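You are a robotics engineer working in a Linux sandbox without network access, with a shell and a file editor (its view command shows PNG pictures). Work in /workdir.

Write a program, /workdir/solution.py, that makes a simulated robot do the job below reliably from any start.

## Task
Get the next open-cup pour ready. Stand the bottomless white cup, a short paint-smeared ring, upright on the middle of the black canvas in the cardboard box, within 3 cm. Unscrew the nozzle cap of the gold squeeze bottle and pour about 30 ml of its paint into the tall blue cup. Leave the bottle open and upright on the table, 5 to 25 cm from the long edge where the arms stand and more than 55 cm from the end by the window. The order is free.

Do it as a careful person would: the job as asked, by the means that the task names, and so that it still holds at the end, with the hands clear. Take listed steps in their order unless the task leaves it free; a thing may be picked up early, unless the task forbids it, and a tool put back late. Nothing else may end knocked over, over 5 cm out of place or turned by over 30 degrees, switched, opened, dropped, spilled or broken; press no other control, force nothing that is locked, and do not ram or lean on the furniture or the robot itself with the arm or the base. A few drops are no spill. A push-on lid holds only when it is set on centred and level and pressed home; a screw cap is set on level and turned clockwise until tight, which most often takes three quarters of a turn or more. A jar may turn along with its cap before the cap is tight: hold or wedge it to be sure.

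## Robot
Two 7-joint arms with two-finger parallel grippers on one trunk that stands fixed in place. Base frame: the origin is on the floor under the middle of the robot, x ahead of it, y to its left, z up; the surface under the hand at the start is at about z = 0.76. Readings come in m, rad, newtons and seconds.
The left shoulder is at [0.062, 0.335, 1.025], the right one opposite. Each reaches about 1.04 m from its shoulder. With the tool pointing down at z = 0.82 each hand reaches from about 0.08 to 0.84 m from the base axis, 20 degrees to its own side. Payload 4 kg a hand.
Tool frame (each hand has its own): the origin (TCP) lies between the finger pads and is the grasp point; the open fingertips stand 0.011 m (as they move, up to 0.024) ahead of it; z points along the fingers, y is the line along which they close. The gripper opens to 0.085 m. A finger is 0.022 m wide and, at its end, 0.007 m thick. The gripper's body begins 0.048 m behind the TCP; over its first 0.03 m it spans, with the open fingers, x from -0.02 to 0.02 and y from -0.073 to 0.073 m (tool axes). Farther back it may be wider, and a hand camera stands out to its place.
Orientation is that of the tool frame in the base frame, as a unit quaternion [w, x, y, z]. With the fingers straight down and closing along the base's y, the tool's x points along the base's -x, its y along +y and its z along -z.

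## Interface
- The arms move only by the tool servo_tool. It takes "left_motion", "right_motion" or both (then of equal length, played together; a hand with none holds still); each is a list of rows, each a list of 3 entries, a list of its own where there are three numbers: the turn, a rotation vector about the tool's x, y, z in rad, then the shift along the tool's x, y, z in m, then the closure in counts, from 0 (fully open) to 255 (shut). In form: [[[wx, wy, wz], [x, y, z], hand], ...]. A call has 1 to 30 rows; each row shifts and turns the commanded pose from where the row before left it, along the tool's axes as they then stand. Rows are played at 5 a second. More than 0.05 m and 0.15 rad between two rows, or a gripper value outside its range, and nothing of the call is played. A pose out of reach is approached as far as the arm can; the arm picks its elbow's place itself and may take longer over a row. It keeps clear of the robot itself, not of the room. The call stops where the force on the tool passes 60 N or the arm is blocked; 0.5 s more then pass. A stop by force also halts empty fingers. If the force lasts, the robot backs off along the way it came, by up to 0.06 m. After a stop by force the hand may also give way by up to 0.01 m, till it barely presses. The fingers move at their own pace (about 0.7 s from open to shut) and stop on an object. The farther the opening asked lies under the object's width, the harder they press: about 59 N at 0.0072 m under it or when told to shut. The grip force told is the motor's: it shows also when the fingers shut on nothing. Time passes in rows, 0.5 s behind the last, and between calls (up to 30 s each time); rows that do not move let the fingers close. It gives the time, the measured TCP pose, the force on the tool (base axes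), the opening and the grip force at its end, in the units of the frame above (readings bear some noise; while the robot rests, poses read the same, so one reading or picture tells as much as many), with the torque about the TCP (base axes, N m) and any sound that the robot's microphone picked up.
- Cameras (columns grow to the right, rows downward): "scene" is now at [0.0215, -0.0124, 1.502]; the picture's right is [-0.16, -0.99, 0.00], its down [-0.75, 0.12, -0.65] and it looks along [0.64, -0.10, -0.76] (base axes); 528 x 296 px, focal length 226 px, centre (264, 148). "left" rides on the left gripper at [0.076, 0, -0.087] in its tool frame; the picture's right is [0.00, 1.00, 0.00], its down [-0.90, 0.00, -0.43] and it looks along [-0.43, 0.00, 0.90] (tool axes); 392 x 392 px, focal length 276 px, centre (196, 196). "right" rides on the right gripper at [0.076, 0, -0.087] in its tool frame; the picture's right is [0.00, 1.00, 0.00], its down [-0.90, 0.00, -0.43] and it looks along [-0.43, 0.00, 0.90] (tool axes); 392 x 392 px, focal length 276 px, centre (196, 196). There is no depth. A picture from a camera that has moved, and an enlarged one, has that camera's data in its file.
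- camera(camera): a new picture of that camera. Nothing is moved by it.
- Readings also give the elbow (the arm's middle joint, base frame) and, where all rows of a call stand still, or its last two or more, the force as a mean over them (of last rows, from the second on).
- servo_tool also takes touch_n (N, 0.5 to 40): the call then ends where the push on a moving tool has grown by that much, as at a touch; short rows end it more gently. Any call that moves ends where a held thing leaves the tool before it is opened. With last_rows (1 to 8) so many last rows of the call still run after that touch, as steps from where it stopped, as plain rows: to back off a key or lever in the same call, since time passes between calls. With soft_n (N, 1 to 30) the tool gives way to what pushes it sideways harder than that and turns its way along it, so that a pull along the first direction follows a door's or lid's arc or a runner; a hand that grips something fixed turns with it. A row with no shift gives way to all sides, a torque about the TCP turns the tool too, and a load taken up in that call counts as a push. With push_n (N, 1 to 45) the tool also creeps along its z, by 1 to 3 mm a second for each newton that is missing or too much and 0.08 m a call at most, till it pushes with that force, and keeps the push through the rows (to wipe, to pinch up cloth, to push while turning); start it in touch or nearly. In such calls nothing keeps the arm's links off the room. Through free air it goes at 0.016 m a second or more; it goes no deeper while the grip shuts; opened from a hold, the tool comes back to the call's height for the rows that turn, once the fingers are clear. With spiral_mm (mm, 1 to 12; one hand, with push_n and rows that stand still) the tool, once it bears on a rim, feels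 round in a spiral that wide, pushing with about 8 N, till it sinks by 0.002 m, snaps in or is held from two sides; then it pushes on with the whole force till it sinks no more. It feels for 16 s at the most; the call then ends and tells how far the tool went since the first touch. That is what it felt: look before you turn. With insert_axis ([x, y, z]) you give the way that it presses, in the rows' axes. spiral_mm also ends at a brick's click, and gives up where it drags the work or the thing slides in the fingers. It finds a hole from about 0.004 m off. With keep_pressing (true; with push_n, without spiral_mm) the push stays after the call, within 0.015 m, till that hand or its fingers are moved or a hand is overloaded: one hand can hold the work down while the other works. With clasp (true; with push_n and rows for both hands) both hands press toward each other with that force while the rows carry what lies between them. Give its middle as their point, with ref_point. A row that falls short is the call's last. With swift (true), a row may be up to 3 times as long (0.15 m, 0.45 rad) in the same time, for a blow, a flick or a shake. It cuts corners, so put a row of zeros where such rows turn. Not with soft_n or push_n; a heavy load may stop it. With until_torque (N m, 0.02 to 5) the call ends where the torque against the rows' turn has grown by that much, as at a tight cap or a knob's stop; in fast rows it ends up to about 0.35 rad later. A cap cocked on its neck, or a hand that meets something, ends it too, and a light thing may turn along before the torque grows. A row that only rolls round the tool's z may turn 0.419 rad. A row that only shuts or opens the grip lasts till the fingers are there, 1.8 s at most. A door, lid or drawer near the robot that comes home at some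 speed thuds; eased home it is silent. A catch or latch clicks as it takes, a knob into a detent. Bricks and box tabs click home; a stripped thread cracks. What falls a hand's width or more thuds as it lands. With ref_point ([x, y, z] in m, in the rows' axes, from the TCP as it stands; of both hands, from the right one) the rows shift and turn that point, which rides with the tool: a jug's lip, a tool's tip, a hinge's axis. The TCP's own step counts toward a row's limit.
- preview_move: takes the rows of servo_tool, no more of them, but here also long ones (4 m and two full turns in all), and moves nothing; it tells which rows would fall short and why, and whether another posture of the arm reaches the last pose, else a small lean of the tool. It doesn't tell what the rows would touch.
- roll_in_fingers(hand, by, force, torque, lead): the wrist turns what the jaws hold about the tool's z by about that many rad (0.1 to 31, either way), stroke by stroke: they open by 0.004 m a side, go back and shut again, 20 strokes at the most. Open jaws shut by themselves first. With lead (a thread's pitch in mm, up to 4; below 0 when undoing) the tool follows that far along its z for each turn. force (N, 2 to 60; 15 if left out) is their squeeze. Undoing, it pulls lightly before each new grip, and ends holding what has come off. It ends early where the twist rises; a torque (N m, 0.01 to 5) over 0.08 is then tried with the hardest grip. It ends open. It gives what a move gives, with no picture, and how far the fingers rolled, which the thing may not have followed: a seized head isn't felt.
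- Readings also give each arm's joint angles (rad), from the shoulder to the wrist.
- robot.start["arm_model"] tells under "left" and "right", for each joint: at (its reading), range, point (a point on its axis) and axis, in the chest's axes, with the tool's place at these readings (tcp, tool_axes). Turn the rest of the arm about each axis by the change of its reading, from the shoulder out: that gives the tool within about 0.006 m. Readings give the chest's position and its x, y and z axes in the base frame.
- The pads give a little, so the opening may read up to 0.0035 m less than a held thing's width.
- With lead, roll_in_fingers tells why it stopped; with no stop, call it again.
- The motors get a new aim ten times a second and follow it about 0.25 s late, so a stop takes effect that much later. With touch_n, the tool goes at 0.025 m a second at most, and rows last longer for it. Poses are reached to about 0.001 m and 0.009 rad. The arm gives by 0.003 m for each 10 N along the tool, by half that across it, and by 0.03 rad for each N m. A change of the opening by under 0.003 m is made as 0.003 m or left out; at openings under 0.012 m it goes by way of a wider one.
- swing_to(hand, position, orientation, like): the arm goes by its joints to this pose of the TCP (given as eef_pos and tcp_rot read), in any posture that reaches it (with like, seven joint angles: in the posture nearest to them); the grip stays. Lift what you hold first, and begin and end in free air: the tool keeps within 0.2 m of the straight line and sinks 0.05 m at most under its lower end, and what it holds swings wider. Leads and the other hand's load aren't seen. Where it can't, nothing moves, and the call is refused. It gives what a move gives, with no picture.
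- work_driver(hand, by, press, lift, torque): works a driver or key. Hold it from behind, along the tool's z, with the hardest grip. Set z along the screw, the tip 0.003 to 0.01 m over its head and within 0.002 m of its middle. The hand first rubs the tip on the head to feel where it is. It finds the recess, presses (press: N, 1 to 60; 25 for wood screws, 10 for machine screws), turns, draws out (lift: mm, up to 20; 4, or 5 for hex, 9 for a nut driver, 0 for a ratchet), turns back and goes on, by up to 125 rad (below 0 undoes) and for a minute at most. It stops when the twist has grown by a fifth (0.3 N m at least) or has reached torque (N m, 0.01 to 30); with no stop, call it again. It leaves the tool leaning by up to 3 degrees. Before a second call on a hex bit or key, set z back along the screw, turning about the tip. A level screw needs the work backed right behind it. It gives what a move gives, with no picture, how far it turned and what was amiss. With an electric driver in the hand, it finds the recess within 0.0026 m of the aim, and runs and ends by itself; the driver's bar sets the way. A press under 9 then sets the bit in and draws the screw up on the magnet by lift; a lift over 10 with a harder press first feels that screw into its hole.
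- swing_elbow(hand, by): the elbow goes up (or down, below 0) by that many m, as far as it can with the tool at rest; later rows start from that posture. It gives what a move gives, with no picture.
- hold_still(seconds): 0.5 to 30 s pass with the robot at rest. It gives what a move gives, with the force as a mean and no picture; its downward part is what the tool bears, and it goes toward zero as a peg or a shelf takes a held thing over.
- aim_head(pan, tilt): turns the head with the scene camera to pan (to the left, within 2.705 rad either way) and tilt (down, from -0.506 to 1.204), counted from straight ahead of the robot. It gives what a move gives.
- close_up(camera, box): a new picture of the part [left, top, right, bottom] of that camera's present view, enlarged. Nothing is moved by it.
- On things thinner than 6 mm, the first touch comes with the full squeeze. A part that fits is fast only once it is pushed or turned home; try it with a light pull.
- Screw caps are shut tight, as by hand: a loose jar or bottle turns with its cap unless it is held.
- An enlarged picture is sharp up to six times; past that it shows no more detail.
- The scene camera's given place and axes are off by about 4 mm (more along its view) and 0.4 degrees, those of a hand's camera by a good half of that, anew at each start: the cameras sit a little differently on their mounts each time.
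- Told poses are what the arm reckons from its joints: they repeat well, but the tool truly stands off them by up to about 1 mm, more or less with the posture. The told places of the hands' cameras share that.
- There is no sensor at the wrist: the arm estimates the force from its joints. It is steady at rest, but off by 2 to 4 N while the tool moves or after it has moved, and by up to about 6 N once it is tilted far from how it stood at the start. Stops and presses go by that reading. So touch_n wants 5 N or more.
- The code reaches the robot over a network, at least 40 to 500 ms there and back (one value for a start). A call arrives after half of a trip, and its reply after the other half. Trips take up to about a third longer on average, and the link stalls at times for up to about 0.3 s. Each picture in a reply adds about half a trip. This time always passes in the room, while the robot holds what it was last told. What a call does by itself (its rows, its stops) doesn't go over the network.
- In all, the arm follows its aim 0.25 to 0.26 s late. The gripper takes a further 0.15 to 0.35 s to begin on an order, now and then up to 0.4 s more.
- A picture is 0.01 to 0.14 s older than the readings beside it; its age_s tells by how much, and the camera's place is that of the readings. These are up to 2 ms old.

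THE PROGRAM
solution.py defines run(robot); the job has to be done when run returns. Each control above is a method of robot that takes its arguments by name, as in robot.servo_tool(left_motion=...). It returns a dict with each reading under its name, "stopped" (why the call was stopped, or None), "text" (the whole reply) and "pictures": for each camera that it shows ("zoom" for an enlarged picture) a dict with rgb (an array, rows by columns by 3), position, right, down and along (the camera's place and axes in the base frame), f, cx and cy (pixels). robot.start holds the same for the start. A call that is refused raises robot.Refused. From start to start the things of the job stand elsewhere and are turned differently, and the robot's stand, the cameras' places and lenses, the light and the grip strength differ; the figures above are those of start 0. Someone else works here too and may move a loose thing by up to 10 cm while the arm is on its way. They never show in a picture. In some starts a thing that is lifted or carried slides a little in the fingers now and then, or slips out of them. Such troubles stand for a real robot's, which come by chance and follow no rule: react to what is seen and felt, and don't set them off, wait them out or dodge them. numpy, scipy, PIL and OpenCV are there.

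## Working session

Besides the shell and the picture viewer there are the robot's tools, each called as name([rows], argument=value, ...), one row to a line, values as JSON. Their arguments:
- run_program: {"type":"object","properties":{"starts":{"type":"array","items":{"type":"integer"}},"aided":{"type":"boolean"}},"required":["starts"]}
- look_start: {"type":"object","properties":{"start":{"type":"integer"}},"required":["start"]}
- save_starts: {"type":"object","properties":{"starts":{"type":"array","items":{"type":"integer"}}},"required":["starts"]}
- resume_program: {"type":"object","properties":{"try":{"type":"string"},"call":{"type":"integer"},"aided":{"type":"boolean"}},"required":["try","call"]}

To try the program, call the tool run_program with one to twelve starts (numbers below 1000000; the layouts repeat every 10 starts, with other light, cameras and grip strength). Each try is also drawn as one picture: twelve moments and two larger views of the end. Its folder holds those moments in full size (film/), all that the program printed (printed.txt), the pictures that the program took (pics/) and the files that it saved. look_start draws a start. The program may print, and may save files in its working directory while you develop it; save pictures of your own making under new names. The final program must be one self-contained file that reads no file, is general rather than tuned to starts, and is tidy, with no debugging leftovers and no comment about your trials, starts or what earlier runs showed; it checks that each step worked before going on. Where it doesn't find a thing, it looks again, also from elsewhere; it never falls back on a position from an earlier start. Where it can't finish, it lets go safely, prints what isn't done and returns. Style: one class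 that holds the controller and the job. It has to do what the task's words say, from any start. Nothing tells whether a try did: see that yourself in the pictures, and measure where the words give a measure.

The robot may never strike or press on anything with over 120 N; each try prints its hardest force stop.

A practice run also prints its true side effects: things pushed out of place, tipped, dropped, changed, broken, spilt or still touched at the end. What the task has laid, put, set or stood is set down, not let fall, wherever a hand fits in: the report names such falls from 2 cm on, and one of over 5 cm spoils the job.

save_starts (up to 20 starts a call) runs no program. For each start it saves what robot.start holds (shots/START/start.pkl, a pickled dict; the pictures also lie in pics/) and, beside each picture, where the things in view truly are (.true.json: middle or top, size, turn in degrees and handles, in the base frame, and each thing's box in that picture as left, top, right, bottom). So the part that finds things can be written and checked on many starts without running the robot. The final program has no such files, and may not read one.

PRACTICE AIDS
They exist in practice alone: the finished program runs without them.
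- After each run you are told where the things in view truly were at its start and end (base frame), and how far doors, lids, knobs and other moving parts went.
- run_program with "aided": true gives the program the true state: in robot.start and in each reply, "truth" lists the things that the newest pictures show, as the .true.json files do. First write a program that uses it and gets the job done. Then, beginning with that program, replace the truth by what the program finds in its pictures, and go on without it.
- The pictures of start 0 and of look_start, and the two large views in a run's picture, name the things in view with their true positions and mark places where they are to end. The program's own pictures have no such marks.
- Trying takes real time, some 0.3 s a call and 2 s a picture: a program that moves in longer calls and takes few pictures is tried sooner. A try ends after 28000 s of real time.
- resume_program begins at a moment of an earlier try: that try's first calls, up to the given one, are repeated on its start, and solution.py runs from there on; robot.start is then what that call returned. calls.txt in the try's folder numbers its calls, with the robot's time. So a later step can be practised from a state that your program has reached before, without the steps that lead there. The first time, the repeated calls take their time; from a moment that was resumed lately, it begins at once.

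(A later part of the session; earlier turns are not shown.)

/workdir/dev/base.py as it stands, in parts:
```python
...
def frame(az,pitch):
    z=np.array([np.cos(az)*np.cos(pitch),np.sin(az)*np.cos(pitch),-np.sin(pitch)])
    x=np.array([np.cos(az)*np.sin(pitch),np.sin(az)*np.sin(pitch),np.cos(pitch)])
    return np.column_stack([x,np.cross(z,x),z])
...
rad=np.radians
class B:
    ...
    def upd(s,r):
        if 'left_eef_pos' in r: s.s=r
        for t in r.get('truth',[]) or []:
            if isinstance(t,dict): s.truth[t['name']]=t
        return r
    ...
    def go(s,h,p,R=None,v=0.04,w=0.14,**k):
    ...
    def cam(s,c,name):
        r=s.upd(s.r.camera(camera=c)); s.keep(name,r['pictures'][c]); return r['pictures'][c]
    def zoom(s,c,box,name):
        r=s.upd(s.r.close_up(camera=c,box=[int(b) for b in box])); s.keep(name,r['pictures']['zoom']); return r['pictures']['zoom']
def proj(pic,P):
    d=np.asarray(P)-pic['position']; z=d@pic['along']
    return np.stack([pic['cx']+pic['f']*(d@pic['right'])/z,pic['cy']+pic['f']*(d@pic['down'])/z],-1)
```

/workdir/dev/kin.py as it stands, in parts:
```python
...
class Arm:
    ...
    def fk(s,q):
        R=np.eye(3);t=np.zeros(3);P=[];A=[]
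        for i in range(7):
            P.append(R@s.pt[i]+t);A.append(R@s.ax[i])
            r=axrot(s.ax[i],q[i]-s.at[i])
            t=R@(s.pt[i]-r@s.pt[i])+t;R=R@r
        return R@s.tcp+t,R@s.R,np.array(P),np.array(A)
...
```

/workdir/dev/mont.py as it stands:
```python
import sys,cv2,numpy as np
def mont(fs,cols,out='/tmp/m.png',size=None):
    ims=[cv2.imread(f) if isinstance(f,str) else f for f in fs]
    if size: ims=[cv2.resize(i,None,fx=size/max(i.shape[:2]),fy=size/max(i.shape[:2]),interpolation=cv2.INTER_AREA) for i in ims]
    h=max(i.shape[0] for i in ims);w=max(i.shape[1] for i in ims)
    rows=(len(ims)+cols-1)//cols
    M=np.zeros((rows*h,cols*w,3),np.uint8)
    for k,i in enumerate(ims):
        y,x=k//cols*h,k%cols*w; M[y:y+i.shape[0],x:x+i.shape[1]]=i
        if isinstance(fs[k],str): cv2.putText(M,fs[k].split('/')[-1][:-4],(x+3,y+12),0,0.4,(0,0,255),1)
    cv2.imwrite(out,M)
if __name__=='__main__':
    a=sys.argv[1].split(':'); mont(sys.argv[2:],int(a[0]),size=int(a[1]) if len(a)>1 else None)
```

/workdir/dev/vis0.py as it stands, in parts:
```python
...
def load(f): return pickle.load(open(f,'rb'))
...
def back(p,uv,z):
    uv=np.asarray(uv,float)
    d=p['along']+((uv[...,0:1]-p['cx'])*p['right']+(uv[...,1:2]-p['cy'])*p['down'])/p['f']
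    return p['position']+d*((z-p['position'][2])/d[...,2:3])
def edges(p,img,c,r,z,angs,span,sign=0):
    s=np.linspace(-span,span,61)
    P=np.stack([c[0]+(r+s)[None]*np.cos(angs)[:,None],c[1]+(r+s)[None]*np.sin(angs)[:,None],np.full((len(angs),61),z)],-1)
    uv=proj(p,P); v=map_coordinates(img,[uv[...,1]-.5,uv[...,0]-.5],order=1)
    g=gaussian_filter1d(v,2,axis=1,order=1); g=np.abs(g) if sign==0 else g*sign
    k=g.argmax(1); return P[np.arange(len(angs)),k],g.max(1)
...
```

```bash
cd /workdir/dev; cat base.py - > ../solution.py <<'E'
def run(robot):
    b=B(robot); b.cl={'left':0,'right':124}
    cup=np.array([0.452,0.037,0.87])
    pic=b.cam('left','cup0')
    u=proj(pic,cup-[0,0,0.02]); print(u); box=[u[0]-100,max(0,u[1]-100),u[0]+100,max(0,u[1]-100)+200]
    R=frame(rad(90),0)
    lip=np.array([0.083,0.0145,0])
    def pose(th,h,dy=0):
        Rt=R@Rot.from_rotvec([0,0,rad(th)]).as_matrix()
        return cup+[-0.008,dy,h]-Rt@lip,Rt
    b.go('right',*pose(70,0.05))
    for k in range(3):
        b.zoom('left',box,f'v{k:02d}'); b.upd(robot.hold_still(seconds=1))
    b.go('right',*pose(70,0.05,-0.15))
    b.go('right',*pose(125,0.0,-0.15))
    b.upd(robot.hold_still(seconds=10))
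    b.cam('scene','spill');b.zoom('left',box,f'v9')
E
```

```text
(no output)
```

resume_program(try="006_start0", call=137, aided=true)

```text
start 0: the program ran to its end; ended at 269 s after 13 calls; force stops 0; side effects: gold bottle tipped; spilled 23 ml or g; gold bottle is still touched; something was spilt; picture: runs/007_start0/film.png
truly, at the start (base frame, m): bottomless plastic cup middle [0.386, 0.329, 0.779], turned -85.0 degrees; wet black canvas middle [0.918, 0.047, 0.827], turned -48.0 degrees; gold paint bottle middle [0.437, -0.163, 0.839], turned 24.0 degrees; blue rinsing cup middle [0.44, 0.029, 0.815], turned -139.0 degrees; table front edge top [0.405, -0.15, 0.76], turned -90.0 degrees; gold paint bottle nozzle cap middle [0.437, -0.163, 0.928], turned 24.0 degrees
truly, at the end (base frame, m): bottomless plastic cup middle [0.386, 0.329, 0.779], turned -85.0 degrees; wet black canvas middle [0.918, 0.047, 0.827], turned -48.0 degrees; gold paint bottle middle [0.386, -0.113, 0.927], turned 153.0 degrees; blue rinsing cup middle [0.452, 0.037, 0.815], turned -139.0 degrees; table front edge top [0.405, -0.15, 0.76], turned -90.0 degrees; gold paint bottle nozzle cap middle [0.35, 0.2, 0.783], turned 53.0 degrees; cardboard splash box middle [0.897, 0.075, 0.871], turned -90.0 degrees
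[213.18   127.1241]
go right [0.361  0.037  0.9052] err [-0.0003 -0.0003 -0.0003] 0.0032 None q [-0.682, 1.955, -1.367, 2.232, 2.049, 0.08, -1.276] F [1.1, 1.0, -0.6] t 246.6 []
go right [ 0.361  -0.113   0.9052] err [ 0.0006 -0.0005 -0.0002] 0.0022 None q [-0.955, 1.45, -0.89, 2.208, 2.334, -0.654, -1.566] F [2.0, 0.9, -0.8] t 255.2 []
go right [ 0.3843 -0.113   0.9295] err [-0.0004  0.0012 -0.0003] 0.0045 None q [-0.808, 1.239, -0.733, 2.168, 2.115, -0.899, -2.402] F [1.5, 2.1, -1.4] t 257.4 []
```

```bash
cd /workdir/dev; cat base.py - > ../solution.py <<'E'
def run(robot):
    b=B(robot); b.cl={'left':0,'right':124}
    cup=np.array([0.452,0.037,0.87])
    R=frame(rad(90),0)
    lip=np.array([0.083,0.0145,0])
    def pose(th,h,dy=0):
        Rt=R@Rot.from_rotvec([0,0,rad(th)]).as_matrix()
        return cup+[-0.008,dy,h]-Rt@lip,Rt
    b.go('right',*pose(70,0.05))
    b.go('right',*pose(70,0.05,-0.15))
    b.go('right',*pose(125,0.0,-0.15))
    b.upd(robot.hold_still(seconds=10))
    b.cam('scene','spill')
E
cd ../runs/007_start0; python3 /workdir/dev/mont.py 4 v00.png v02.png v9.png spill.png; cd ../../dev; python3 - <<'E'
from vis0 import *
import glob
x=np.array([0.4511,0.0389])
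for f in sorted(glob.glob('../runs/007_start0/v*.pkl')):
    d=load(f);p=d['pic']; im=p['rgb'].astype(float); blue=(im[...,2]-im[...,0])/(im.sum(2)+10)
    a=np.radians(np.arange(-200,20,3))
    P,g=edges(p,blue,x[:2],0.029,0.77,a,0.006,1); uv=proj(p,P)
    def res(v):
        Q=back(p,uv,v[0]); return np.hypot(Q[:,0]-x[0],Q[:,1]-x[1])-v[1]
    r=least_squares(res,[0.77,0.029],loss='cauchy',f_scale=0.0004); print(f[-7:],d['s']['clock'],r.x,np.median(np.abs(r.fun)))
E
```

```text
v00.pkl 246.6 [0.7705 0.0315] 8.21802692642093e-05
v01.pkl 248.9 [0.7705 0.0315] 7.987092738088314e-05
v02.pkl 251.2 [0.7706 0.0315] 7.306188225529586e-05
/v9.pkl 268.3 [0.7703 0.0315] 3.278733309077658e-05
```

View /tmp/m.png

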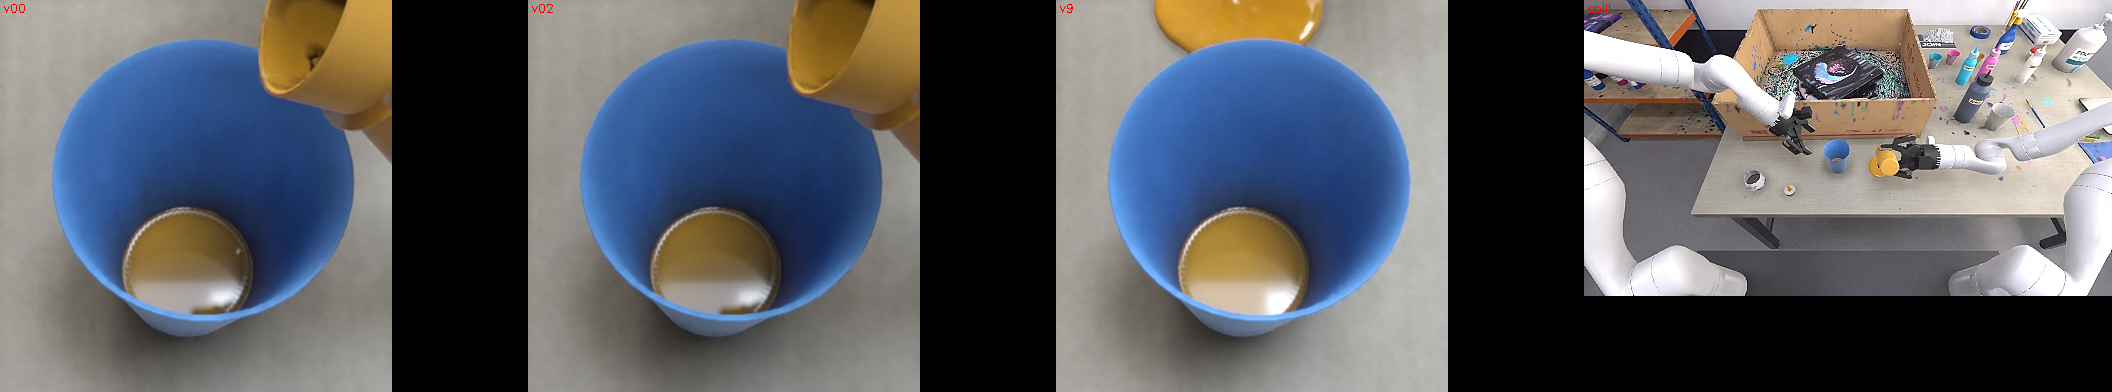

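resume_program(try="005_start0", call=100, aided=true)

```text
start 0: the program ran to its end; ended at 210 s after 5 calls; force stops 0; side effects: gold bottle tipped; spilled 50 ml or g; gold bottle is still touched; something was spilt; picture: runs/008_start0/film.png
truly, at the start (base frame, m): bottomless plastic cup middle [0.386, 0.329, 0.779], turned -85.0 degrees; wet black canvas middle [0.918, 0.047, 0.827], turned -48.0 degrees; gold paint bottle middle [0.437, -0.163, 0.839], turned 24.0 degrees; blue rinsing cup middle [0.44, 0.029, 0.815], turned -139.0 degrees; table front edge top [0.405, -0.15, 0.76], turned -90.0 degrees; gold paint bottle nozzle cap middle [0.437, -0.163, 0.928], turned 24.0 degrees
truly, at the end (base frame, m): bottomless plastic cup middle [0.386, 0.329, 0.779], turned -85.0 degrees; wet black canvas middle [0.918, 0.047, 0.827], turned -48.0 degrees; gold paint bottle middle [0.387, -0.113, 0.927], turned 150.0 degrees; blue rinsing cup middle [0.452, 0.037, 0.815], turned -139.0 degrees; table front edge top [0.405, -0.15, 0.76], turned -90.0 degrees; gold paint bottle nozzle cap middle [0.35, 0.2, 0.783], turned 53.0 degrees; cardboard splash box middle [0.897, 0.075, 0.871], turned -90.0 degrees
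go right [0.361  0.037  0.9052] err [ 0.0006  0.0001 -0.0001] 0.0022 None q [-0.682, 1.965, -1.382, 2.231, 1.97, 0.101, -1.199] F [0.4, 0.4, 0.6] t 194.2 []
go right [ 0.361  -0.113   0.9052] err [-0.0007 -0.0003  0.0005] 0.0051 None q [-0.958, 1.447, -0.892, 2.215, 2.327, -0.648, -1.557] F [1.0, 0.5, -1.6] t 196.1 []
go right [ 0.3843 -0.113   0.9295] err [0.0003 0.0002 0.0001] 0.005 None q [-0.799, 1.232, -0.721, 2.162, 2.112, -0.916, -2.402] F [0.5, 1.2, -0.3] t 198.9 []
```

```bash
cd /workdir/dev; cat > t1.py <<'E'
from kin import *
from vis0 import load,back
np.set_printoptions(precision=2,suppress=True,linewidth=200)
def posture(hand,p,R):
    side=1 if hand=='left' else -1
    S=np.array([0.06,side*0.332,1.025]); W=p-0.309*R[:,2]; d=W-S; D=np.linalg.norm(d); a,b=0.421,0.314
    if not 0.2<D<a+b: return None
    az=np.arctan2(d[1],d[0]); bend=np.pi-np.arccos((a*a+b*b-D*D)/(2*a*b))
    lift=np.arctan2(np.hypot(d[0],d[1]),d[2])-np.arccos((a*a+D*D-b*b)/(2*a*D))
    M=Rot.from_euler('ZY',[az,lift+bend]).as_matrix().T@R@np.diag([-1,-1,1])
    al,be,ga=Rot.from_matrix(M).as_euler('ZYZ')
    w=lambda x:(x+np.pi)%(2*np.pi)-np.pi
    return [np.array([-side*az,lift,0,bend,side*w(al+k*np.pi),be*(1-2*k),side*w(ga+k*np.pi)]) for k in (0,1)]
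s0=pickle.load(open('../shots/0/start.pkl','rb'))
L=Arm(s0,'left');Rr=Arm(s0,'right')
rad=np.radians
for p in ([0.42,-0.1,0.835],[0.41,-0.49,0.835],[0.25,0.33,0.9],[0.5,0,0.835]):
  for az in (30,60,90,120,150):
    q=posture('right',np.array(p),frame(rad(az),0))
    if q: print(p,az,q[0],q[1],np.linalg.norm(Rr.fk(q[1])[0]-p).round(3))
for p in ([0.386,0.329,0.785],[0.31,0.228,0.785],[0.44,0.03,0.785]):
  for az in range(-180,180,45):
    q=posture('left',np.array(p),frame(rad(az),rad(35)))
    if q: print(p,az,q[0],q[1],np.linalg.norm(L.fk(q[1])[0]-p).round(3))
for az in (0,90,180,-90): print(az,posture('left',np.array([0.42,-0.1,0.93]),frame(rad(az),rad(90))))
p=load('../shots/0/start.pkl')['pictures']['scene']
print('sponge',back(p,[[447,138],[465,135]],0.76),'cloth',back(p,[[449,140],[494,190]],0.76),'shelf foot',back(p,[[105,168]],0.0), 'shelf',back(p,[[105,168]],0.4),'box',back(p,[[129,177],[308,152]],0.76),back(p,[[92,144],[317,116]],0.982))
E
python3 t1.py
```

```text
[0.42, -0.1, 0.835] 30 [0.7  1.76 0.   2.59 2.68 2.74 2.72] [ 0.7   1.76  0.    2.59 -0.46 -2.74 -0.42] 0.003
[0.42, -0.1, 0.835] 60 [-0.17  1.47  0.    2.41 -1.84  1.8  -2.44] [-0.17  1.47  0.    2.41  1.3  -1.8   0.7 ] 0.003
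[0.42, -0.1, 0.835] 90 [-0.21  1.28  0.    1.98 -1.36  1.55 -3.03] [-0.21  1.28  0.    1.98  1.78 -1.55  0.11] 0.003
[0.42, -0.1, 0.835] 120 [-0.07  1.32  0.    1.47 -1.01  1.76  2.85] [-0.07  1.32  0.    1.47  2.13 -1.76 -0.29] 0.003
[0.42, -0.1, 0.835] 150 [ 0.12  1.47  0.    0.92 -0.8   2.14  2.63] [ 0.12  1.47  0.    0.92  2.34 -2.14 -0.51] 0.003
[0.41, -0.49, 0.835] 30 [-1.31  1.3   0.    2.11 -1.31  1.5  -2.89] [-1.31  1.3   0.    2.11  1.83 -1.5   0.26] 0.003
[0.41, -0.49, 0.835] 60 [-1.14  1.29  0.    1.65 -0.96  1.69  2.97] [-1.14  1.29  0.    1.65  2.18 -1.69 -0.17] 0.003
[0.41, -0.49, 0.835] 90 [-0.93  1.39  0.    1.18 -0.73  2.02  2.78] [-0.93  1.39  0.    1.18  2.41 -2.02 -0.37] 0.003
[0.41, -0.49, 0.835] 120 [-0.7   1.54  0.    0.74 -0.51  2.37  2.76] [-0.7   1.54  0.    0.74  2.63 -2.37 -0.38] 0.003
[0.41, -0.49, 0.835] 150 [-0.47  1.65  0.    0.44 -0.11  2.62  3.05] [-0.47  1.65  0.    0.44  3.03 -2.62 -0.1 ] 0.003
[0.25, 0.33, 0.9] 30 [ 1.72  1.17  0.    1.56  1.91  1.43 -2.76] [ 1.72  1.17  0.    1.56 -1.23 -1.43  0.38] 0.002
[0.25, 0.33, 0.9] 60 [ 1.48  1.11  0.    1.97  2.71  1.51 -3.12] [ 1.48  1.11  0.    1.97 -0.43 -1.51  0.03] 0.003
[0.25, 0.33, 0.9] 90 [ 1.08  1.11  0.    1.96 -2.65  1.5   3.1 ] [ 1.08  1.11  0.    1.96  0.5  -1.5  -0.04] 0.003
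[0.25, 0.33, 0.9] 120 [ 0.85  1.18  0.    1.52 -1.87  1.43  2.72] [ 0.85  1.18  0.    1.52  1.27 -1.43 -0.42] 0.003
[0.25, 0.33, 0.9] 150 [ 0.84  1.47  0.    0.67 -1.46  1.75  2.15] [ 0.84  1.47  0.    0.67  1.69 -1.75 -0.99] 0.003
[0.5, 0, 0.835] 30 [0.8  1.39 0.   2.31 2.82 2.11 2.97] [ 0.8   1.39  0.    2.31 -0.32 -2.11 -0.17] 0.003
[0.5, 0, 0.835] 60 [ 0.22  1.33  0.    2.19 -2.28  1.82 -2.86] [ 0.22  1.33  0.    2.19  0.86 -1.82  0.28] 0.003
[0.5, 0, 0.835] 90 [ 0.05  1.28  0.    1.74 -1.62  1.56  3.02] [ 0.05  1.28  0.    1.74  1.52 -1.56 -0.12] 0.003
[0.5, 0, 0.835] 120 [ 0.11  1.41  0.    1.11 -1.23  1.81  2.56] [ 0.11  1.41  0.    1.11  1.92 -1.81 -0.58] 0.003
[0.386, 0.329, 0.785] -180 [ 0.01  1.13  0.    1.33 -0.    1.65  3.14] [ 0.01  1.13  0.    1.33  3.14 -1.65 -0.  ] 0.003
[0.386, 0.329, 0.785] -135 [-0.34  1.07  0.    1.52 -0.37  1.47  2.91] [-0.34  1.07  0.    1.52  2.78 -1.47 -0.23] 0.003
[0.386, 0.329, 0.785] -90 [-0.65  0.95  0.    1.97 -0.82  1.1   2.95] [-0.65  0.95  0.    1.97  2.33 -1.1  -0.19] 0.003
[0.386, 0.329, 0.785] -45 [-0.87  1.01  0.    2.55 -1.77  0.98 -2.64] [-0.87  1.01  0.    2.55  1.37 -0.98  0.5 ] 0.004
[0.386, 0.329, 0.785] 45 [0.89 1.   0.   2.53 1.74 0.97 2.66] [ 0.89  1.    0.    2.53 -1.4  -0.97 -0.48] 0.003
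[0.386, 0.329, 0.785] 90 [ 0.67  0.96  0.    1.96  0.8   1.11 -2.94] [ 0.67  0.96  0.    1.96 -2.34 -1.11  0.2 ] 0.003
[0.386, 0.329, 0.785] 135 [ 0.35  1.07  0.    1.51  0.36  1.48 -2.91] [ 0.35  1.07  0.    1.51 -2.78 -1.48  0.23] 0.003
[0.31, 0.228, 0.785] -180 [ 0.2   1.04  0.    1.6  -0.17  1.45  3.04] [ 0.2   1.04  0.    1.6   2.97 -1.45 -0.1 ] 0.003
[0.31, 0.228, 0.785] -135 [-0.17  0.97  0.    1.89 -0.53  1.2   2.97] [-0.17  0.97  0.    1.89  2.61 -1.2  -0.17] 0.003
[0.31, 0.228, 0.785] -90 [-0.54  0.94  0.    2.36 -1.14  0.89 -2.97] [-0.54  0.94  0.    2.36  2.   -0.89  0.18] 0.004
[0.31, 0.228, 0.785] 45 [1.32 0.94 0.   2.36 1.14 0.89 2.97] [ 1.32  0.94  0.    2.36 -2.01 -0.89 -0.17] 0.003
[0.31, 0.228, 0.785] 90 [ 0.96  0.97  0.    1.89  0.53  1.2  -2.97] [ 0.96  0.97  0.    1.89 -2.61 -1.2   0.17] 0.003
[0.31, 0.228, 0.785] 135 [ 0.58  1.04  0.    1.6   0.17  1.45 -3.04] [ 0.58  1.04  0.    1.6  -2.98 -1.45  0.1 ] 0.003
[0.44, 0.03, 0.785] -180 [ 0.45  1.41  0.    0.59 -0.4   2.02  2.69] [ 0.45  1.41  0.    0.59  2.74 -2.02 -0.45] 0.003
[0.44, 0.03, 0.785] -135 [ 0.22  1.12  0.    1.36 -0.78  1.39  2.58] [ 0.22  1.12  0.    1.36  2.36 -1.39 -0.56] 0.003
[0.44, 0.03, 0.785] -90 [ 0.13  0.94  0.    2.06 -1.6   0.95  2.97] [ 0.13  0.94  0.    2.06  1.54 -0.95 -0.17] 0.004
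[0.44, 0.03, 0.785] -45 [ 0.55  1.    0.    2.53 -2.94  1.34 -3.05] [ 0.55  1.    0.    2.53  0.2  -1.34  0.09] 0.004
[0.44, 0.03, 0.785] 0 [1.17 0.93 0.   2.24 1.99 0.97 3.1 ] [ 1.17  0.93  0.    2.24 -1.15 -0.97 -0.04] 0.003
[0.44, 0.03, 0.785] 45 [ 1.17  1.05  0.    1.57  0.94  1.22 -2.63] [ 1.17  1.05  0.    1.57 -2.2  -1.22  0.51] 0.003
[0.44, 0.03, 0.785] 90 [ 0.97  1.32  0.    0.82  0.5   1.84 -2.62] [ 0.97  1.32  0.    0.82 -2.64 -1.84  0.52] 0.002
0 [array([ 0.88,  0.69,  0.  ,  1.24,  0.  ,  1.21, -0.88]), array([ 0.88,  0.69,  0.  ,  1.24, -3.14, -1.21,  2.27])]
90 [array([ 0.88,  0.69,  0.  ,  1.24,  0.  ,  1.21, -2.45]), array([ 0.88,  0.69,  0.  ,  1.24, -3.14, -1.21,  0.69])]
180 [array([0.88, 0.69, 0.  , 1.24, 0.  , 1.21, 2.27]), array([ 0.88,  0.69,  0.  ,  1.24, -3.14, -1.21, -0.88])]
-90 [array([0.88, 0.69, 0.  , 1.24, 0.  , 1.21, 0.69]), array([ 0.88,  0.69,  0.  ,  1.24, -3.14, -1.21, -2.45])]
sponge [[ 0.58 -0.94  0.76]
 [ 0.58 -1.03  0.76]] cloth [[ 0.57 -0.94  0.76]
 [ 0.31 -0.93  0.76]] shelf foot [[1.29 1.09 0.  ]] shelf [[0.95 0.8  0.4 ]] box [[ 0.59  0.43  0.76]
 [ 0.6  -0.3   0.76]] [[ 0.56  0.44  0.98]
 [ 0.58 -0.29  0.98]]
```

```bash
cd /workdir/dev; cat > t2.py <<'E'
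from vis0 import *
from mont import mont
import json
ims=[]
for i in range(20):
    s=load(f'../shots/{i}/start.pkl'); t={x['name']:x for x in json.load(open(f'../shots/{i}/pics/000_scene.true.json'))['things']}
    c=np.array(t['bottomless plastic cup']['centre'])
    for cam in ('scene','left'):
        p=s['pictures'][cam]; u=proj(p,c); d=np.linalg.norm(c-p['position']); h=int(0.07/d*p['f'])
        if not(0<u[0]<p['rgb'].shape[1] and 0<u[1]<p['rgb'].shape[0]): ims.append(np.zeros((180,180,3),np.uint8)); continue
        crop=cv2.getRectSubPix(p['rgb'][:,:,::-1].copy(),(2*h,2*h),(float(u[0]),float(u[1])))
        ims.append(cv2.resize(crop,(180,180),interpolation=cv2.INTER_CUBIC))
mont(ims,8)
E
python3 t2.py; cd ../runs/002_start0; python3 ../../dev/mont.py 3 ring_z.png scene_ring.png; cp /tmp/m.png /tmp/m2.png; cd ../../dev; python3 t2.py
```

```text
(no output)
```

View /tmp/m.png

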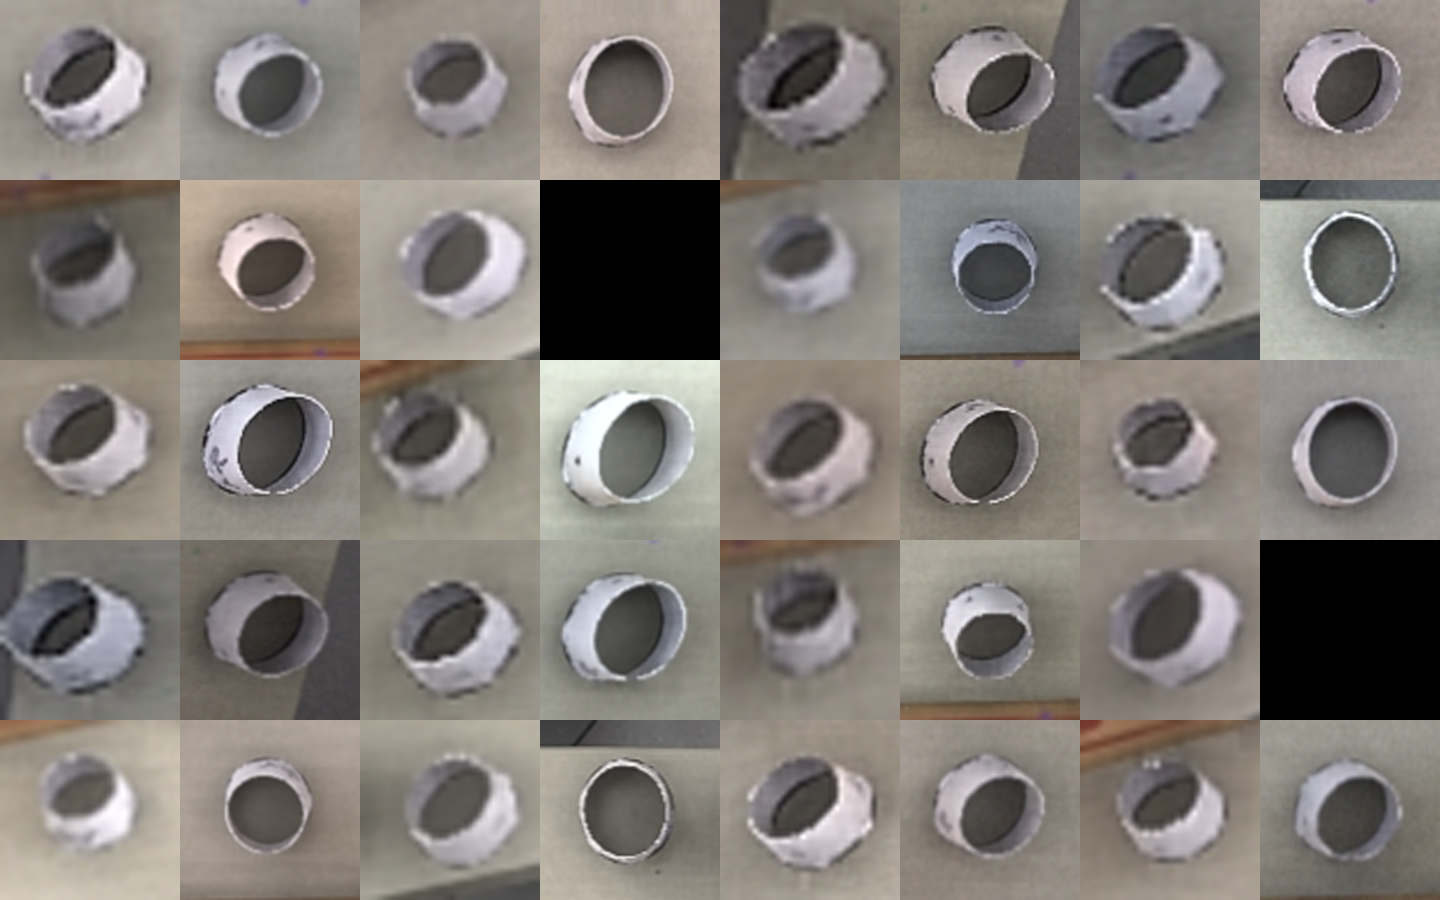

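```bash
cd /workdir/dev; cat > see.py <<'E'
import cv2, numpy as np
from scipy.ndimage import gaussian_filter1d, map_coordinates, maximum_filter
from scipy.optimize import least_squares
TABLE=0.76
UP=np.array([0,0,1.])
RING=((0.0,0.0325),(0.039,0.028))
CUP=((0.0,0.0305),(0.11,0.0446))
BOTTLE=((0.002,0.0255),(0.114,0.026),(0.135,0.017))
class S:
    @staticmethod
    def project(pic, points):
        d = np.asarray(points) - pic["position"]
        depth = np.maximum(d @ pic["along"], 0.01)
        return np.stack([pic["cx"] + pic["f"] * (d @ pic["right"]) / depth,
                         pic["cy"] + pic["f"] * (d @ pic["down"]) / depth], -1)
    @staticmethod
    def sample(image, pixels):
        return map_coordinates(image, [pixels[..., 1] - 0.5, pixels[..., 0] - 0.5], order=1, cval=np.nan)
    @staticmethod
    def blueness(pic):
        rgb = cv2.GaussianBlur(pic["rgb"].astype(np.float32), (0, 0), 0.7)
        return (rgb[..., 2] - rgb[..., 0]) / (rgb[..., 2] + rgb[..., 0] + 30)
    @staticmethod
    def darkness(pic):
        return -np.log(cv2.GaussianBlur(pic["rgb"][..., 2].astype(np.float32), (0, 0), 0.7) + 20)
    @staticmethod
    def circle(xy, z, radius, count=40):
        a = np.linspace(0, 2 * np.pi, count, endpoint=False)
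        return np.column_stack([xy[0] + radius * np.cos(a), xy[1] + radius * np.sin(a), np.full(count, z)])
    def outline(self, pic, points):
        pixels = self.project(pic, points)
        return pixels[cv2.convexHull(pixels.astype(np.float32), returnPoints=False)[:, 0]]
    def solid(self, xy, profile, foot=TABLE):
        return np.vstack([self.circle(xy, foot + h, r) for h, r in profile])
    @staticmethod
    def outside(polygons, pixels):
        start = np.vstack(polygons)
        side = np.vstack([np.roll(p, -1, 0) - p for p in polygons])
        normal = side[:, ::-1] * [1, -1] / (np.linalg.norm(side, axis=1, keepdims=True) + 1e-9)
        distance = pixels @ normal.T - (start * normal).sum(1)
        return distance.max(1), normal[distance.argmax(1)]
    def border(self, polygons, count=80):
        points = []
        for p in polygons:
            loop = np.vstack([p, p[:1]])
            run = np.r_[0, np.cumsum(np.linalg.norm(np.diff(loop, axis=0), axis=1))]
            at = np.linspace(0, run[-1], count, endpoint=False) + run[-1] / count / 2
            points.append(np.column_stack([np.interp(at, run, loop[:, k]) for k in (0, 1)]))
        points = np.vstack(points)
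        distance, normal = self.outside(polygons, points)
        keep = distance < 0.05
        return points[keep], normal[keep]
    def fit(self, image, model, guess, reach, step):
        x, share = np.array(guess, float), 0.0
        for span in (reach, reach / 2, reach / 3):
            span = max(span, 3.0)
            points, normal = self.border(model(x))
            run = np.linspace(-span, span, 2*int(2*span)+1)
            profile = self.sample(image, points[:, None] + run[:, None] * normal[:, None])
            seen = ~np.isnan(profile).any(1)
            if seen.sum() < max(12,0.4 * len(points)):
                return x, 0.0
            fall = -gaussian_filter1d(profile[seen], 2.5, axis=1, order=1, mode="nearest") * 6.3
            edge = points[seen] + run[fall.argmax(1), None] * normal[seen]
            edge = edge[fall.max(1) > step]
            if len(edge) < 10:
                return x, 0.0
            result = least_squares(lambda v: self.outside(model(v), edge)[0], x, loss="cauchy",
                                   f_scale=max(0.7, span / 8), diff_step=None, x_scale=0.001, max_nfev=15)
            x, share = result.x, np.sum(np.abs(result.fun) < max(1.0, reach / 8)) / seen.sum()
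        return x, share
    def spot(self, pic, thing, grid, foot=TABLE):
        """grid (n,m,2)"""
        def values(image, offsets):
            places = np.concatenate([grid, np.zeros(grid.shape[:2] + (1,))], -1)
            return self.sample(image, self.project(pic, places[:, :, None] + offsets))
        if thing == "ring":
            image, step = self.darkness(pic), 0.12
            floor = values(image, self.circle((0, 0), foot + 0.02, 0.007, 6)).mean(-1)
            wall = np.min([values(image, self.circle((0, 0), foot + h, r, 12)) for h,r in ((0.01,0.032),(0.025,0.031),(0.039,0.029))], 0)
            score = floor - np.sort(wall, -1)[..., -4:].mean(-1)
            model = lambda xy: [self.outline(pic, self.circle(xy, foot + h, r)) for h, r in RING]
        else:
            profile, sign = (CUP, 1) if thing == "cup" else (BOTTLE, -1)
            image, step = sign * self.blueness(pic), 0.06
            body = np.vstack([self.circle((0, 0), foot + h, 0.8 * np.interp(h, *zip(*profile)), 8)
                              for h in (0.01, 0.04, 0.07, 0.105)])
            score = np.nan_to_num(values(image, body),nan=0.1).clip(0, 0.3 if sign > 0 else 0.6).mean(-1)
            model = lambda xy: [self.outline(pic, self.solid(xy, profile, foot))]
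        score = np.nan_to_num(score, nan=-1)
        peaks = np.argwhere((score == maximum_filter(score, 9)) & (score > 0.15))
        best = (None, 0.0)
        for i, j in sorted(peaks, key=lambda p: -score[p[0], p[1]])[:4]:
            reach = 0.012 * pic["f"] / np.linalg.norm(np.r_[grid[i, j], foot+0.03] - pic["position"])
            xy, share = self.fit(image, model, grid[i, j], reach, step)
            if share > best[1]:
                best = (xy, share, score[i,j])
        return best
E
cat > t3.py <<'E'
from see import *
from vis0 import load
import json,time
np.set_printoptions(precision=1,suppress=True)
s_=S()
N={'ring':'bottomless plastic cup','cup':'blue rinsing cup','bottle':'gold paint bottle'}
for i in range(20):
    s=load(f'../shots/{i}/start.pkl'); t={x['name']:x for x in json.load(open(f'../shots/{i}/pics/000_scene.true.json'))['things']}
    e=t['table front edge']['top'][0]-0.125
    grid=np.stack(np.meshgrid(np.arange(e+0.02,e+0.30,0.005),np.arange(-0.7,0.55,0.005),indexing='ij'),-1)
    out=[];t0=time.time()
    for th in N:
        for cam in ('scene','left' if th!='bottle' else 'right'):
            b=s_.spot(s['pictures'][cam],th,grid)
            out.append(f"{th[0]}{cam[0]} "+('none' if b[0] is None else f"{(b[0]-t[N[th]]['centre'][:2])*1000} {b[1]:.2f} {b[2]:.2f}").ljust(26))
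    print(i,*out,round(time.time()-t0,1))
p=load('../runs/002_start0/scene_ring.pkl')['pic']
for f in ('ring_side','scene_ring'):
    p=load(f'../runs/002_start0/{f}.pkl')['pic']
    print(s_.fit(s_.darkness(p),lambda v:[s_.outline(p,s_.circle(v,0.76+h,r)) for h,r in ((0,v[2]),(0.039,v[3]))],[0.392,0.427,0.032,0.029],10,0.1)[0]*1000)
E
python3 t3.py
```

```text
0 rs [8.6 3.4] 0.97 0.72        rl [1.1 0.4] 0.86 0.62        cs [6.8 0.6] 0.95 0.27        cl [ 1. -1.] 0.96 0.29        bs [ 8.5 -2.2] 0.82 0.38      br [ 2.9 -2.4] 0.75 0.35      0.6
1 rs [ 5.1 -5.7] 0.87 0.61      rl [ 2.5 -3.6] 0.67 0.47      cs [ 44.6 -14.1] 0.23 0.26    cl none                       bs [ 5.1 -7.3] 0.86 0.40      br [1.5 1.2] 0.76 0.36        0.6
2 rs [6.6 1.7] 0.93 0.67        rl [-2.3  4.7] 0.98 0.69      cs [ 3.8 -2.5] 0.93 0.27      cl [-3.7  0.6] 1.00 0.28      bs [ 9.4 -5.6] 0.82 0.39      br [ 1.1 -3.3] 0.80 0.38      0.7
3 rs [ 9.5 10.2] 0.95 0.65      rl [-1.2 -1.7] 0.94 0.66      cs [6.5 4. ] 0.93 0.27        cl [-1.7 -2.1] 1.00 0.29      bs [ 8.7 -1.6] 0.82 0.35      br [-0.2 -0.5] 0.61 0.28      0.8
4 rs [2.4 3.5] 0.91 0.44        rl [-1.7 -0.5] 0.88 0.70      cs [-2.   3.4] 0.96 0.26      cl [-1.7  0.1] 0.97 0.26      bs [-0.6  0.9] 0.84 0.33      br [ 0.1 -0.2] 0.68 0.30      0.8
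5 rs [ 3.3 -7.4] 0.91 0.59      rl [  60.6 -388.2] 0.29 0.19  cs [ 47.1 -14.7] 0.33 0.26    cl [0.8 1.3] 0.99 0.28        bs [  1.8 -13.2] 0.81 0.36    br [-3.7 -1.1] 0.74 0.35      0.8
6 rs [10.8  1.3] 1.00 0.48      rl [1.9 4.2] 0.86 0.48        cs [5.3 0.5] 0.93 0.27        cl [-1.2  3.7] 1.00 0.30      bs [11.1 -1.4] 0.80 0.33      br [2.3 1.5] 0.99 0.20        0.8
7 rs [4.  6.5] 0.86 0.43        rl [-1.2  2.6] 0.45 0.31      cs [3.5 6.8] 0.93 0.28        cl [-1.9  2.4] 1.00 0.30      bs [4.5 2. ] 0.72 0.39        br [4.2 0.2] 0.75 0.40        0.8
8 rs [10.9  1.5] 1.00 0.65      rl [-3.1 -0.4] 0.94 0.72      cs [ 5.7 -0. ] 0.90 0.26      cl [-3.1  1.7] 0.94 0.20      bs [ 9.9 -2.8] 0.81 0.38      br [5.9 1.5] 0.70 0.28        0.7
9 rs [10.5 12.2] 1.00 0.41      rl [1.3 1.3] 0.97 0.70        cs [8.  4.2] 0.96 0.25        cl [0.8 0. ] 1.00 0.28        bs [ 4.8 -2. ] 0.85 0.39      br [ 1.5 -0.1] 1.00 0.20      0.7
10 rs [ 0.7 -1.2] 0.97 0.59      rl [ 4.5 -3.8] 0.87 0.55      cs [-0.1 -0.9] 0.97 0.25      cl [ 2.8 -1.2] 0.94 0.28      bs [ 4.7 -2.7] 0.84 0.40      br [ 2.3 -5.1] 0.68 0.31      0.8
11 rs [7.4 2.3] 0.87 0.58        rl [ 3.5 -0.5] 0.64 0.51      cs [44.7 -9.3] 0.24 0.26      cl none                       bs [ 5.8 -2.1] 0.89 0.41      br [2.5 0.7] 0.75 0.34        0.7
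12 rs [ 1.1 10.8] 0.98 0.65      rl [0.  0.2] 0.93 0.67        cs [-2.8  6.6] 0.94 0.28      cl [-1.4 -1.9] 1.00 0.27      bs [0.6 3.7] 0.81 0.35        br [ 5.5 -1.1] 0.82 0.37      0.8
13 rs [-2.5 -3.9] 1.00 0.60      rl [ 1.5 -0.6] 0.88 0.66      cs [-6.9 -3.5] 0.93 0.26      cl [ 1.9 -0.3] 1.00 0.28      bs [-4.8 -3.7] 0.81 0.37      br [1.5 0. ] 0.69 0.23        0.8
14 rs [11.9  0.9] 0.86 0.46      rl [5.9 0.6] 0.94 0.61        cs [44.7 -1.8] 0.36 0.26      cl [3.3 0.2] 1.00 0.28        bs [ 9.8 -2.4] 0.84 0.32      br [3.1 1.1] 0.71 0.28        0.7
15 rs [ 3.7 -1.8] 0.84 0.65      rl [  56.8 -387.5] 0.30 0.20  cs [43.1 -8.7] 0.31 0.26      cl [-3.1  1.2] 1.00 0.29      bs [ 1.7 -8.6] 0.84 0.37      br [-2.4  2.7] 0.72 0.34      0.8Traceback (most recent call last):
  File "/workdir/dev/t3.py", line 9, in <module>
    e=t['table front edge']['top'][0]-0.125
      ~^^^^^^^^^^^^^^^^^^^^
KeyError: 'table front edge'
```

```bash
cd /workdir/dev; python3 - <<'E'
s=open('see.py').read()
s=s.replace("0.8 * np.interp(h, *zip(*profile)), 8)","0.92 * np.interp(h, *zip(*profile)), 10)").replace("for h in (0.01, 0.04, 0.07, 0.105)])","for h in (0.003, 0.04, 0.075, 0.11)])")
s=s.replace("np.nan_to_num(values(image, body),nan=0.1).clip(0, 0.3 if sign > 0 else 0.6).mean(-1)","np.nan_to_num(values(image, body) / (0.15 if sign > 0 else 0.5),nan=0.4).clip(0, 1).mean(-1)")
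open('see.py','w').write(s)
s=open('t3.py').read()
s=s.replace("e=t['table front edge']['top'][0]-0.125","e=t['wet black canvas']['centre'][0]-0.638 if 'wet black canvas' in t else 0.23")
open('t3.py','w').write(s)
E
python3 t3.py
```

```text
0 rs [8.6 3.4] 0.97 0.72        rl [1.1 0.4] 0.86 0.62        cs [6.9 0.7] 0.95 0.97        cl [ 1. -1.] 0.99 0.97        bs [ 8.5 -2.2] 0.82 0.68      br [ 2.9 -2.4] 0.75 0.66      1.0
1 rs [ 5.1 -5.7] 0.87 0.61      rl [ 2.5 -3.6] 0.67 0.47      cs [ 0.3 -4. ] 0.82 0.91      cl none                       bs [ 5.1 -7.4] 0.86 0.69      br [1.6 1.2] 0.74 0.66        0.9
2 rs [6.3 1.2] 0.91 0.66        rl [-2.2  4.6] 0.98 0.70      cs [ 3.7 -2.2] 0.93 0.92      cl [-3.8  0.6] 1.00 1.00      bs [ 9.8 -5.5] 0.80 0.70      br [ 1.1 -3.3] 0.80 0.69      0.9
3 rs [ 9.5 10.2] 0.95 0.65      rl [-1.2 -1.7] 0.94 0.66      cs [6.4 4. ] 0.93 0.99        cl [-1.8 -2.1] 1.00 1.00      bs [ 9.2 -2.1] 0.82 0.62      br [-0.3 -0.5] 0.64 0.55      0.8
4 rs [2.4 3.6] 0.91 0.43        rl [-1.9 -0.4] 0.89 0.74      cs [-2.5  3.6] 0.90 0.92      cl [-1.8  0.1] 0.97 0.98      bs [-0.8  1.3] 0.79 0.58      br [ 0.1 -0.3] 0.68 0.56      0.8
5 rs [ 3.3 -7.4] 0.91 0.59      rl [  60.6 -388.2] 0.29 0.19  cs [-1.7 -7.7] 0.90 0.88      cl [0.8 1.3] 1.00 1.00        bs [  1.9 -13.3] 0.81 0.63    br [-3.7 -1.2] 0.74 0.68      0.7
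6 rs [10.8  1.3] 1.00 0.48      rl [1.9 4.2] 0.86 0.48        cs [5.6 0.1] 0.93 0.98        cl [-1.2  3.7] 1.00 1.00      bs [11.2 -1.4] 0.80 0.59      br [2.3 1.6] 0.97 0.44        0.5
7 rs [4.  6.5] 0.86 0.43        rl [-1.2  2.6] 0.45 0.31      cs [3.5 6.7] 0.93 0.99        cl [-1.9  2.4] 1.00 1.00      bs [4.5 2. ] 0.72 0.72        br [4.3 0.2] 0.75 0.74        0.7
8 rs [11.1  1.4] 1.00 0.65      rl [-3.1 -0.2] 0.94 0.70      cs [6.  0.4] 0.93 0.88        cl [-3.2  1.7] 0.94 0.75      bs [ 9.9 -2.7] 0.81 0.68      br [5.9 1.5] 0.72 0.52        0.6
9 rs [10.5 12.2] 1.00 0.41      rl [1.3 1.3] 0.97 0.70        cs [7.9 4.3] 0.97 0.92        cl [0.8 0. ] 1.00 0.99        bs [ 5.  -2.1] 0.85 0.70      br [ 1.6 -0.1] 1.00 0.43      0.6
10 rs [ 0.7 -1.2] 0.97 0.59      rl [ 4.5 -3.8] 0.87 0.55      cs [-0.1 -0.9] 0.97 0.86      cl [ 2.8 -1.1] 0.89 0.93      bs [ 5.  -2.8] 0.82 0.72      br [ 2.3 -5.1] 0.65 0.60      0.7
11 rs [7.4 2.2] 0.87 0.58        rl [ 3.6 -0.4] 0.63 0.54      cs [2.7 1.5] 0.95 0.86        cl none                       bs [ 5.7 -2.4] 0.88 0.73      br [2.8 0.8] 0.76 0.61        0.6
12 rs [ 1.1 10.8] 0.92 0.65      rl [0.  0.2] 0.97 0.69        cs [-3.2  6.5] 0.90 0.98      cl [-1.4 -1.9] 1.00 0.99      bs [0.8 3.6] 0.80 0.62        br [ 5.4 -1.1] 0.84 0.68      0.7
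13 rs [-2.5 -3.9] 1.00 0.60      rl [ 1.5 -0.6] 0.88 0.66      cs [-7.1 -3.4] 0.93 0.94      cl [ 1.9 -0.3] 1.00 1.00      bs [-5.3 -3.3] 0.81 0.66      br [1.5 0. ] 0.69 0.43        0.6
14 rs [11.9  0.9] 0.86 0.46      rl [5.9 0.6] 0.94 0.61        cs [5.9 1.2] 0.97 0.91        cl [3.1 0.2] 0.97 1.00        bs [ 9.8 -2.4] 0.84 0.58      br [3.1 1.1] 0.70 0.54        0.6
15 rs [ 3.7 -1.8] 0.89 0.64      rl [ 243.  -141.1] 0.47 0.23  cs [-1.3 -3.7] 0.89 0.88      cl [-3.1  1.1] 1.00 1.00      bs [ 1.9 -9.1] 0.84 0.65      br [-2.3  2.6] 0.79 0.61      0.6
16 rs [10.8  0.1] 0.93 0.52      rl [ 0.9 -2.1] 0.88 0.47      cs [5.6 2. ] 0.99 0.97        cl none                       bs [ 7.4 -2.4] 0.81 0.66      br [ 8.9 -5.3] 0.33 0.55      0.5
17 rs [ 1.9 -7.3] 0.85 0.46      rl [ 184.8 -215.1] 0.55 0.28  cs [ -1.4 -10.3] 0.93 0.91    cl [ 2.4 -1.7] 1.00 1.00      bs [ 0.8 -5.9] 0.72 0.73      br [ 4.4 -1.1] 0.75 0.71      0.8
18 rs [1.6 0.8] 0.98 0.63        rl [2.2 1.9] 0.88 0.60        cs [0.1 0.1] 0.91 0.91        cl [1.5 2.2] 0.89 1.00        bs [ 5.4 -2.2] 0.81 0.69      br [-0.3  0.6] 0.65 0.57      0.6
19 rs [ 2.7 -1. ] 0.98 0.46      rl [4.4 1.4] 0.86 0.56        cs [ 0.2 -2.1] 0.96 0.89      cl [1.2 0.3] 0.97 0.97        bs [ 1.3 -5.2] 0.85 0.69      br [-2.8  0.1] 0.70 0.55      0.6
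[402.5 419.9  34.2  39.4]
[400.1 430.9  32.9  29.1]
```

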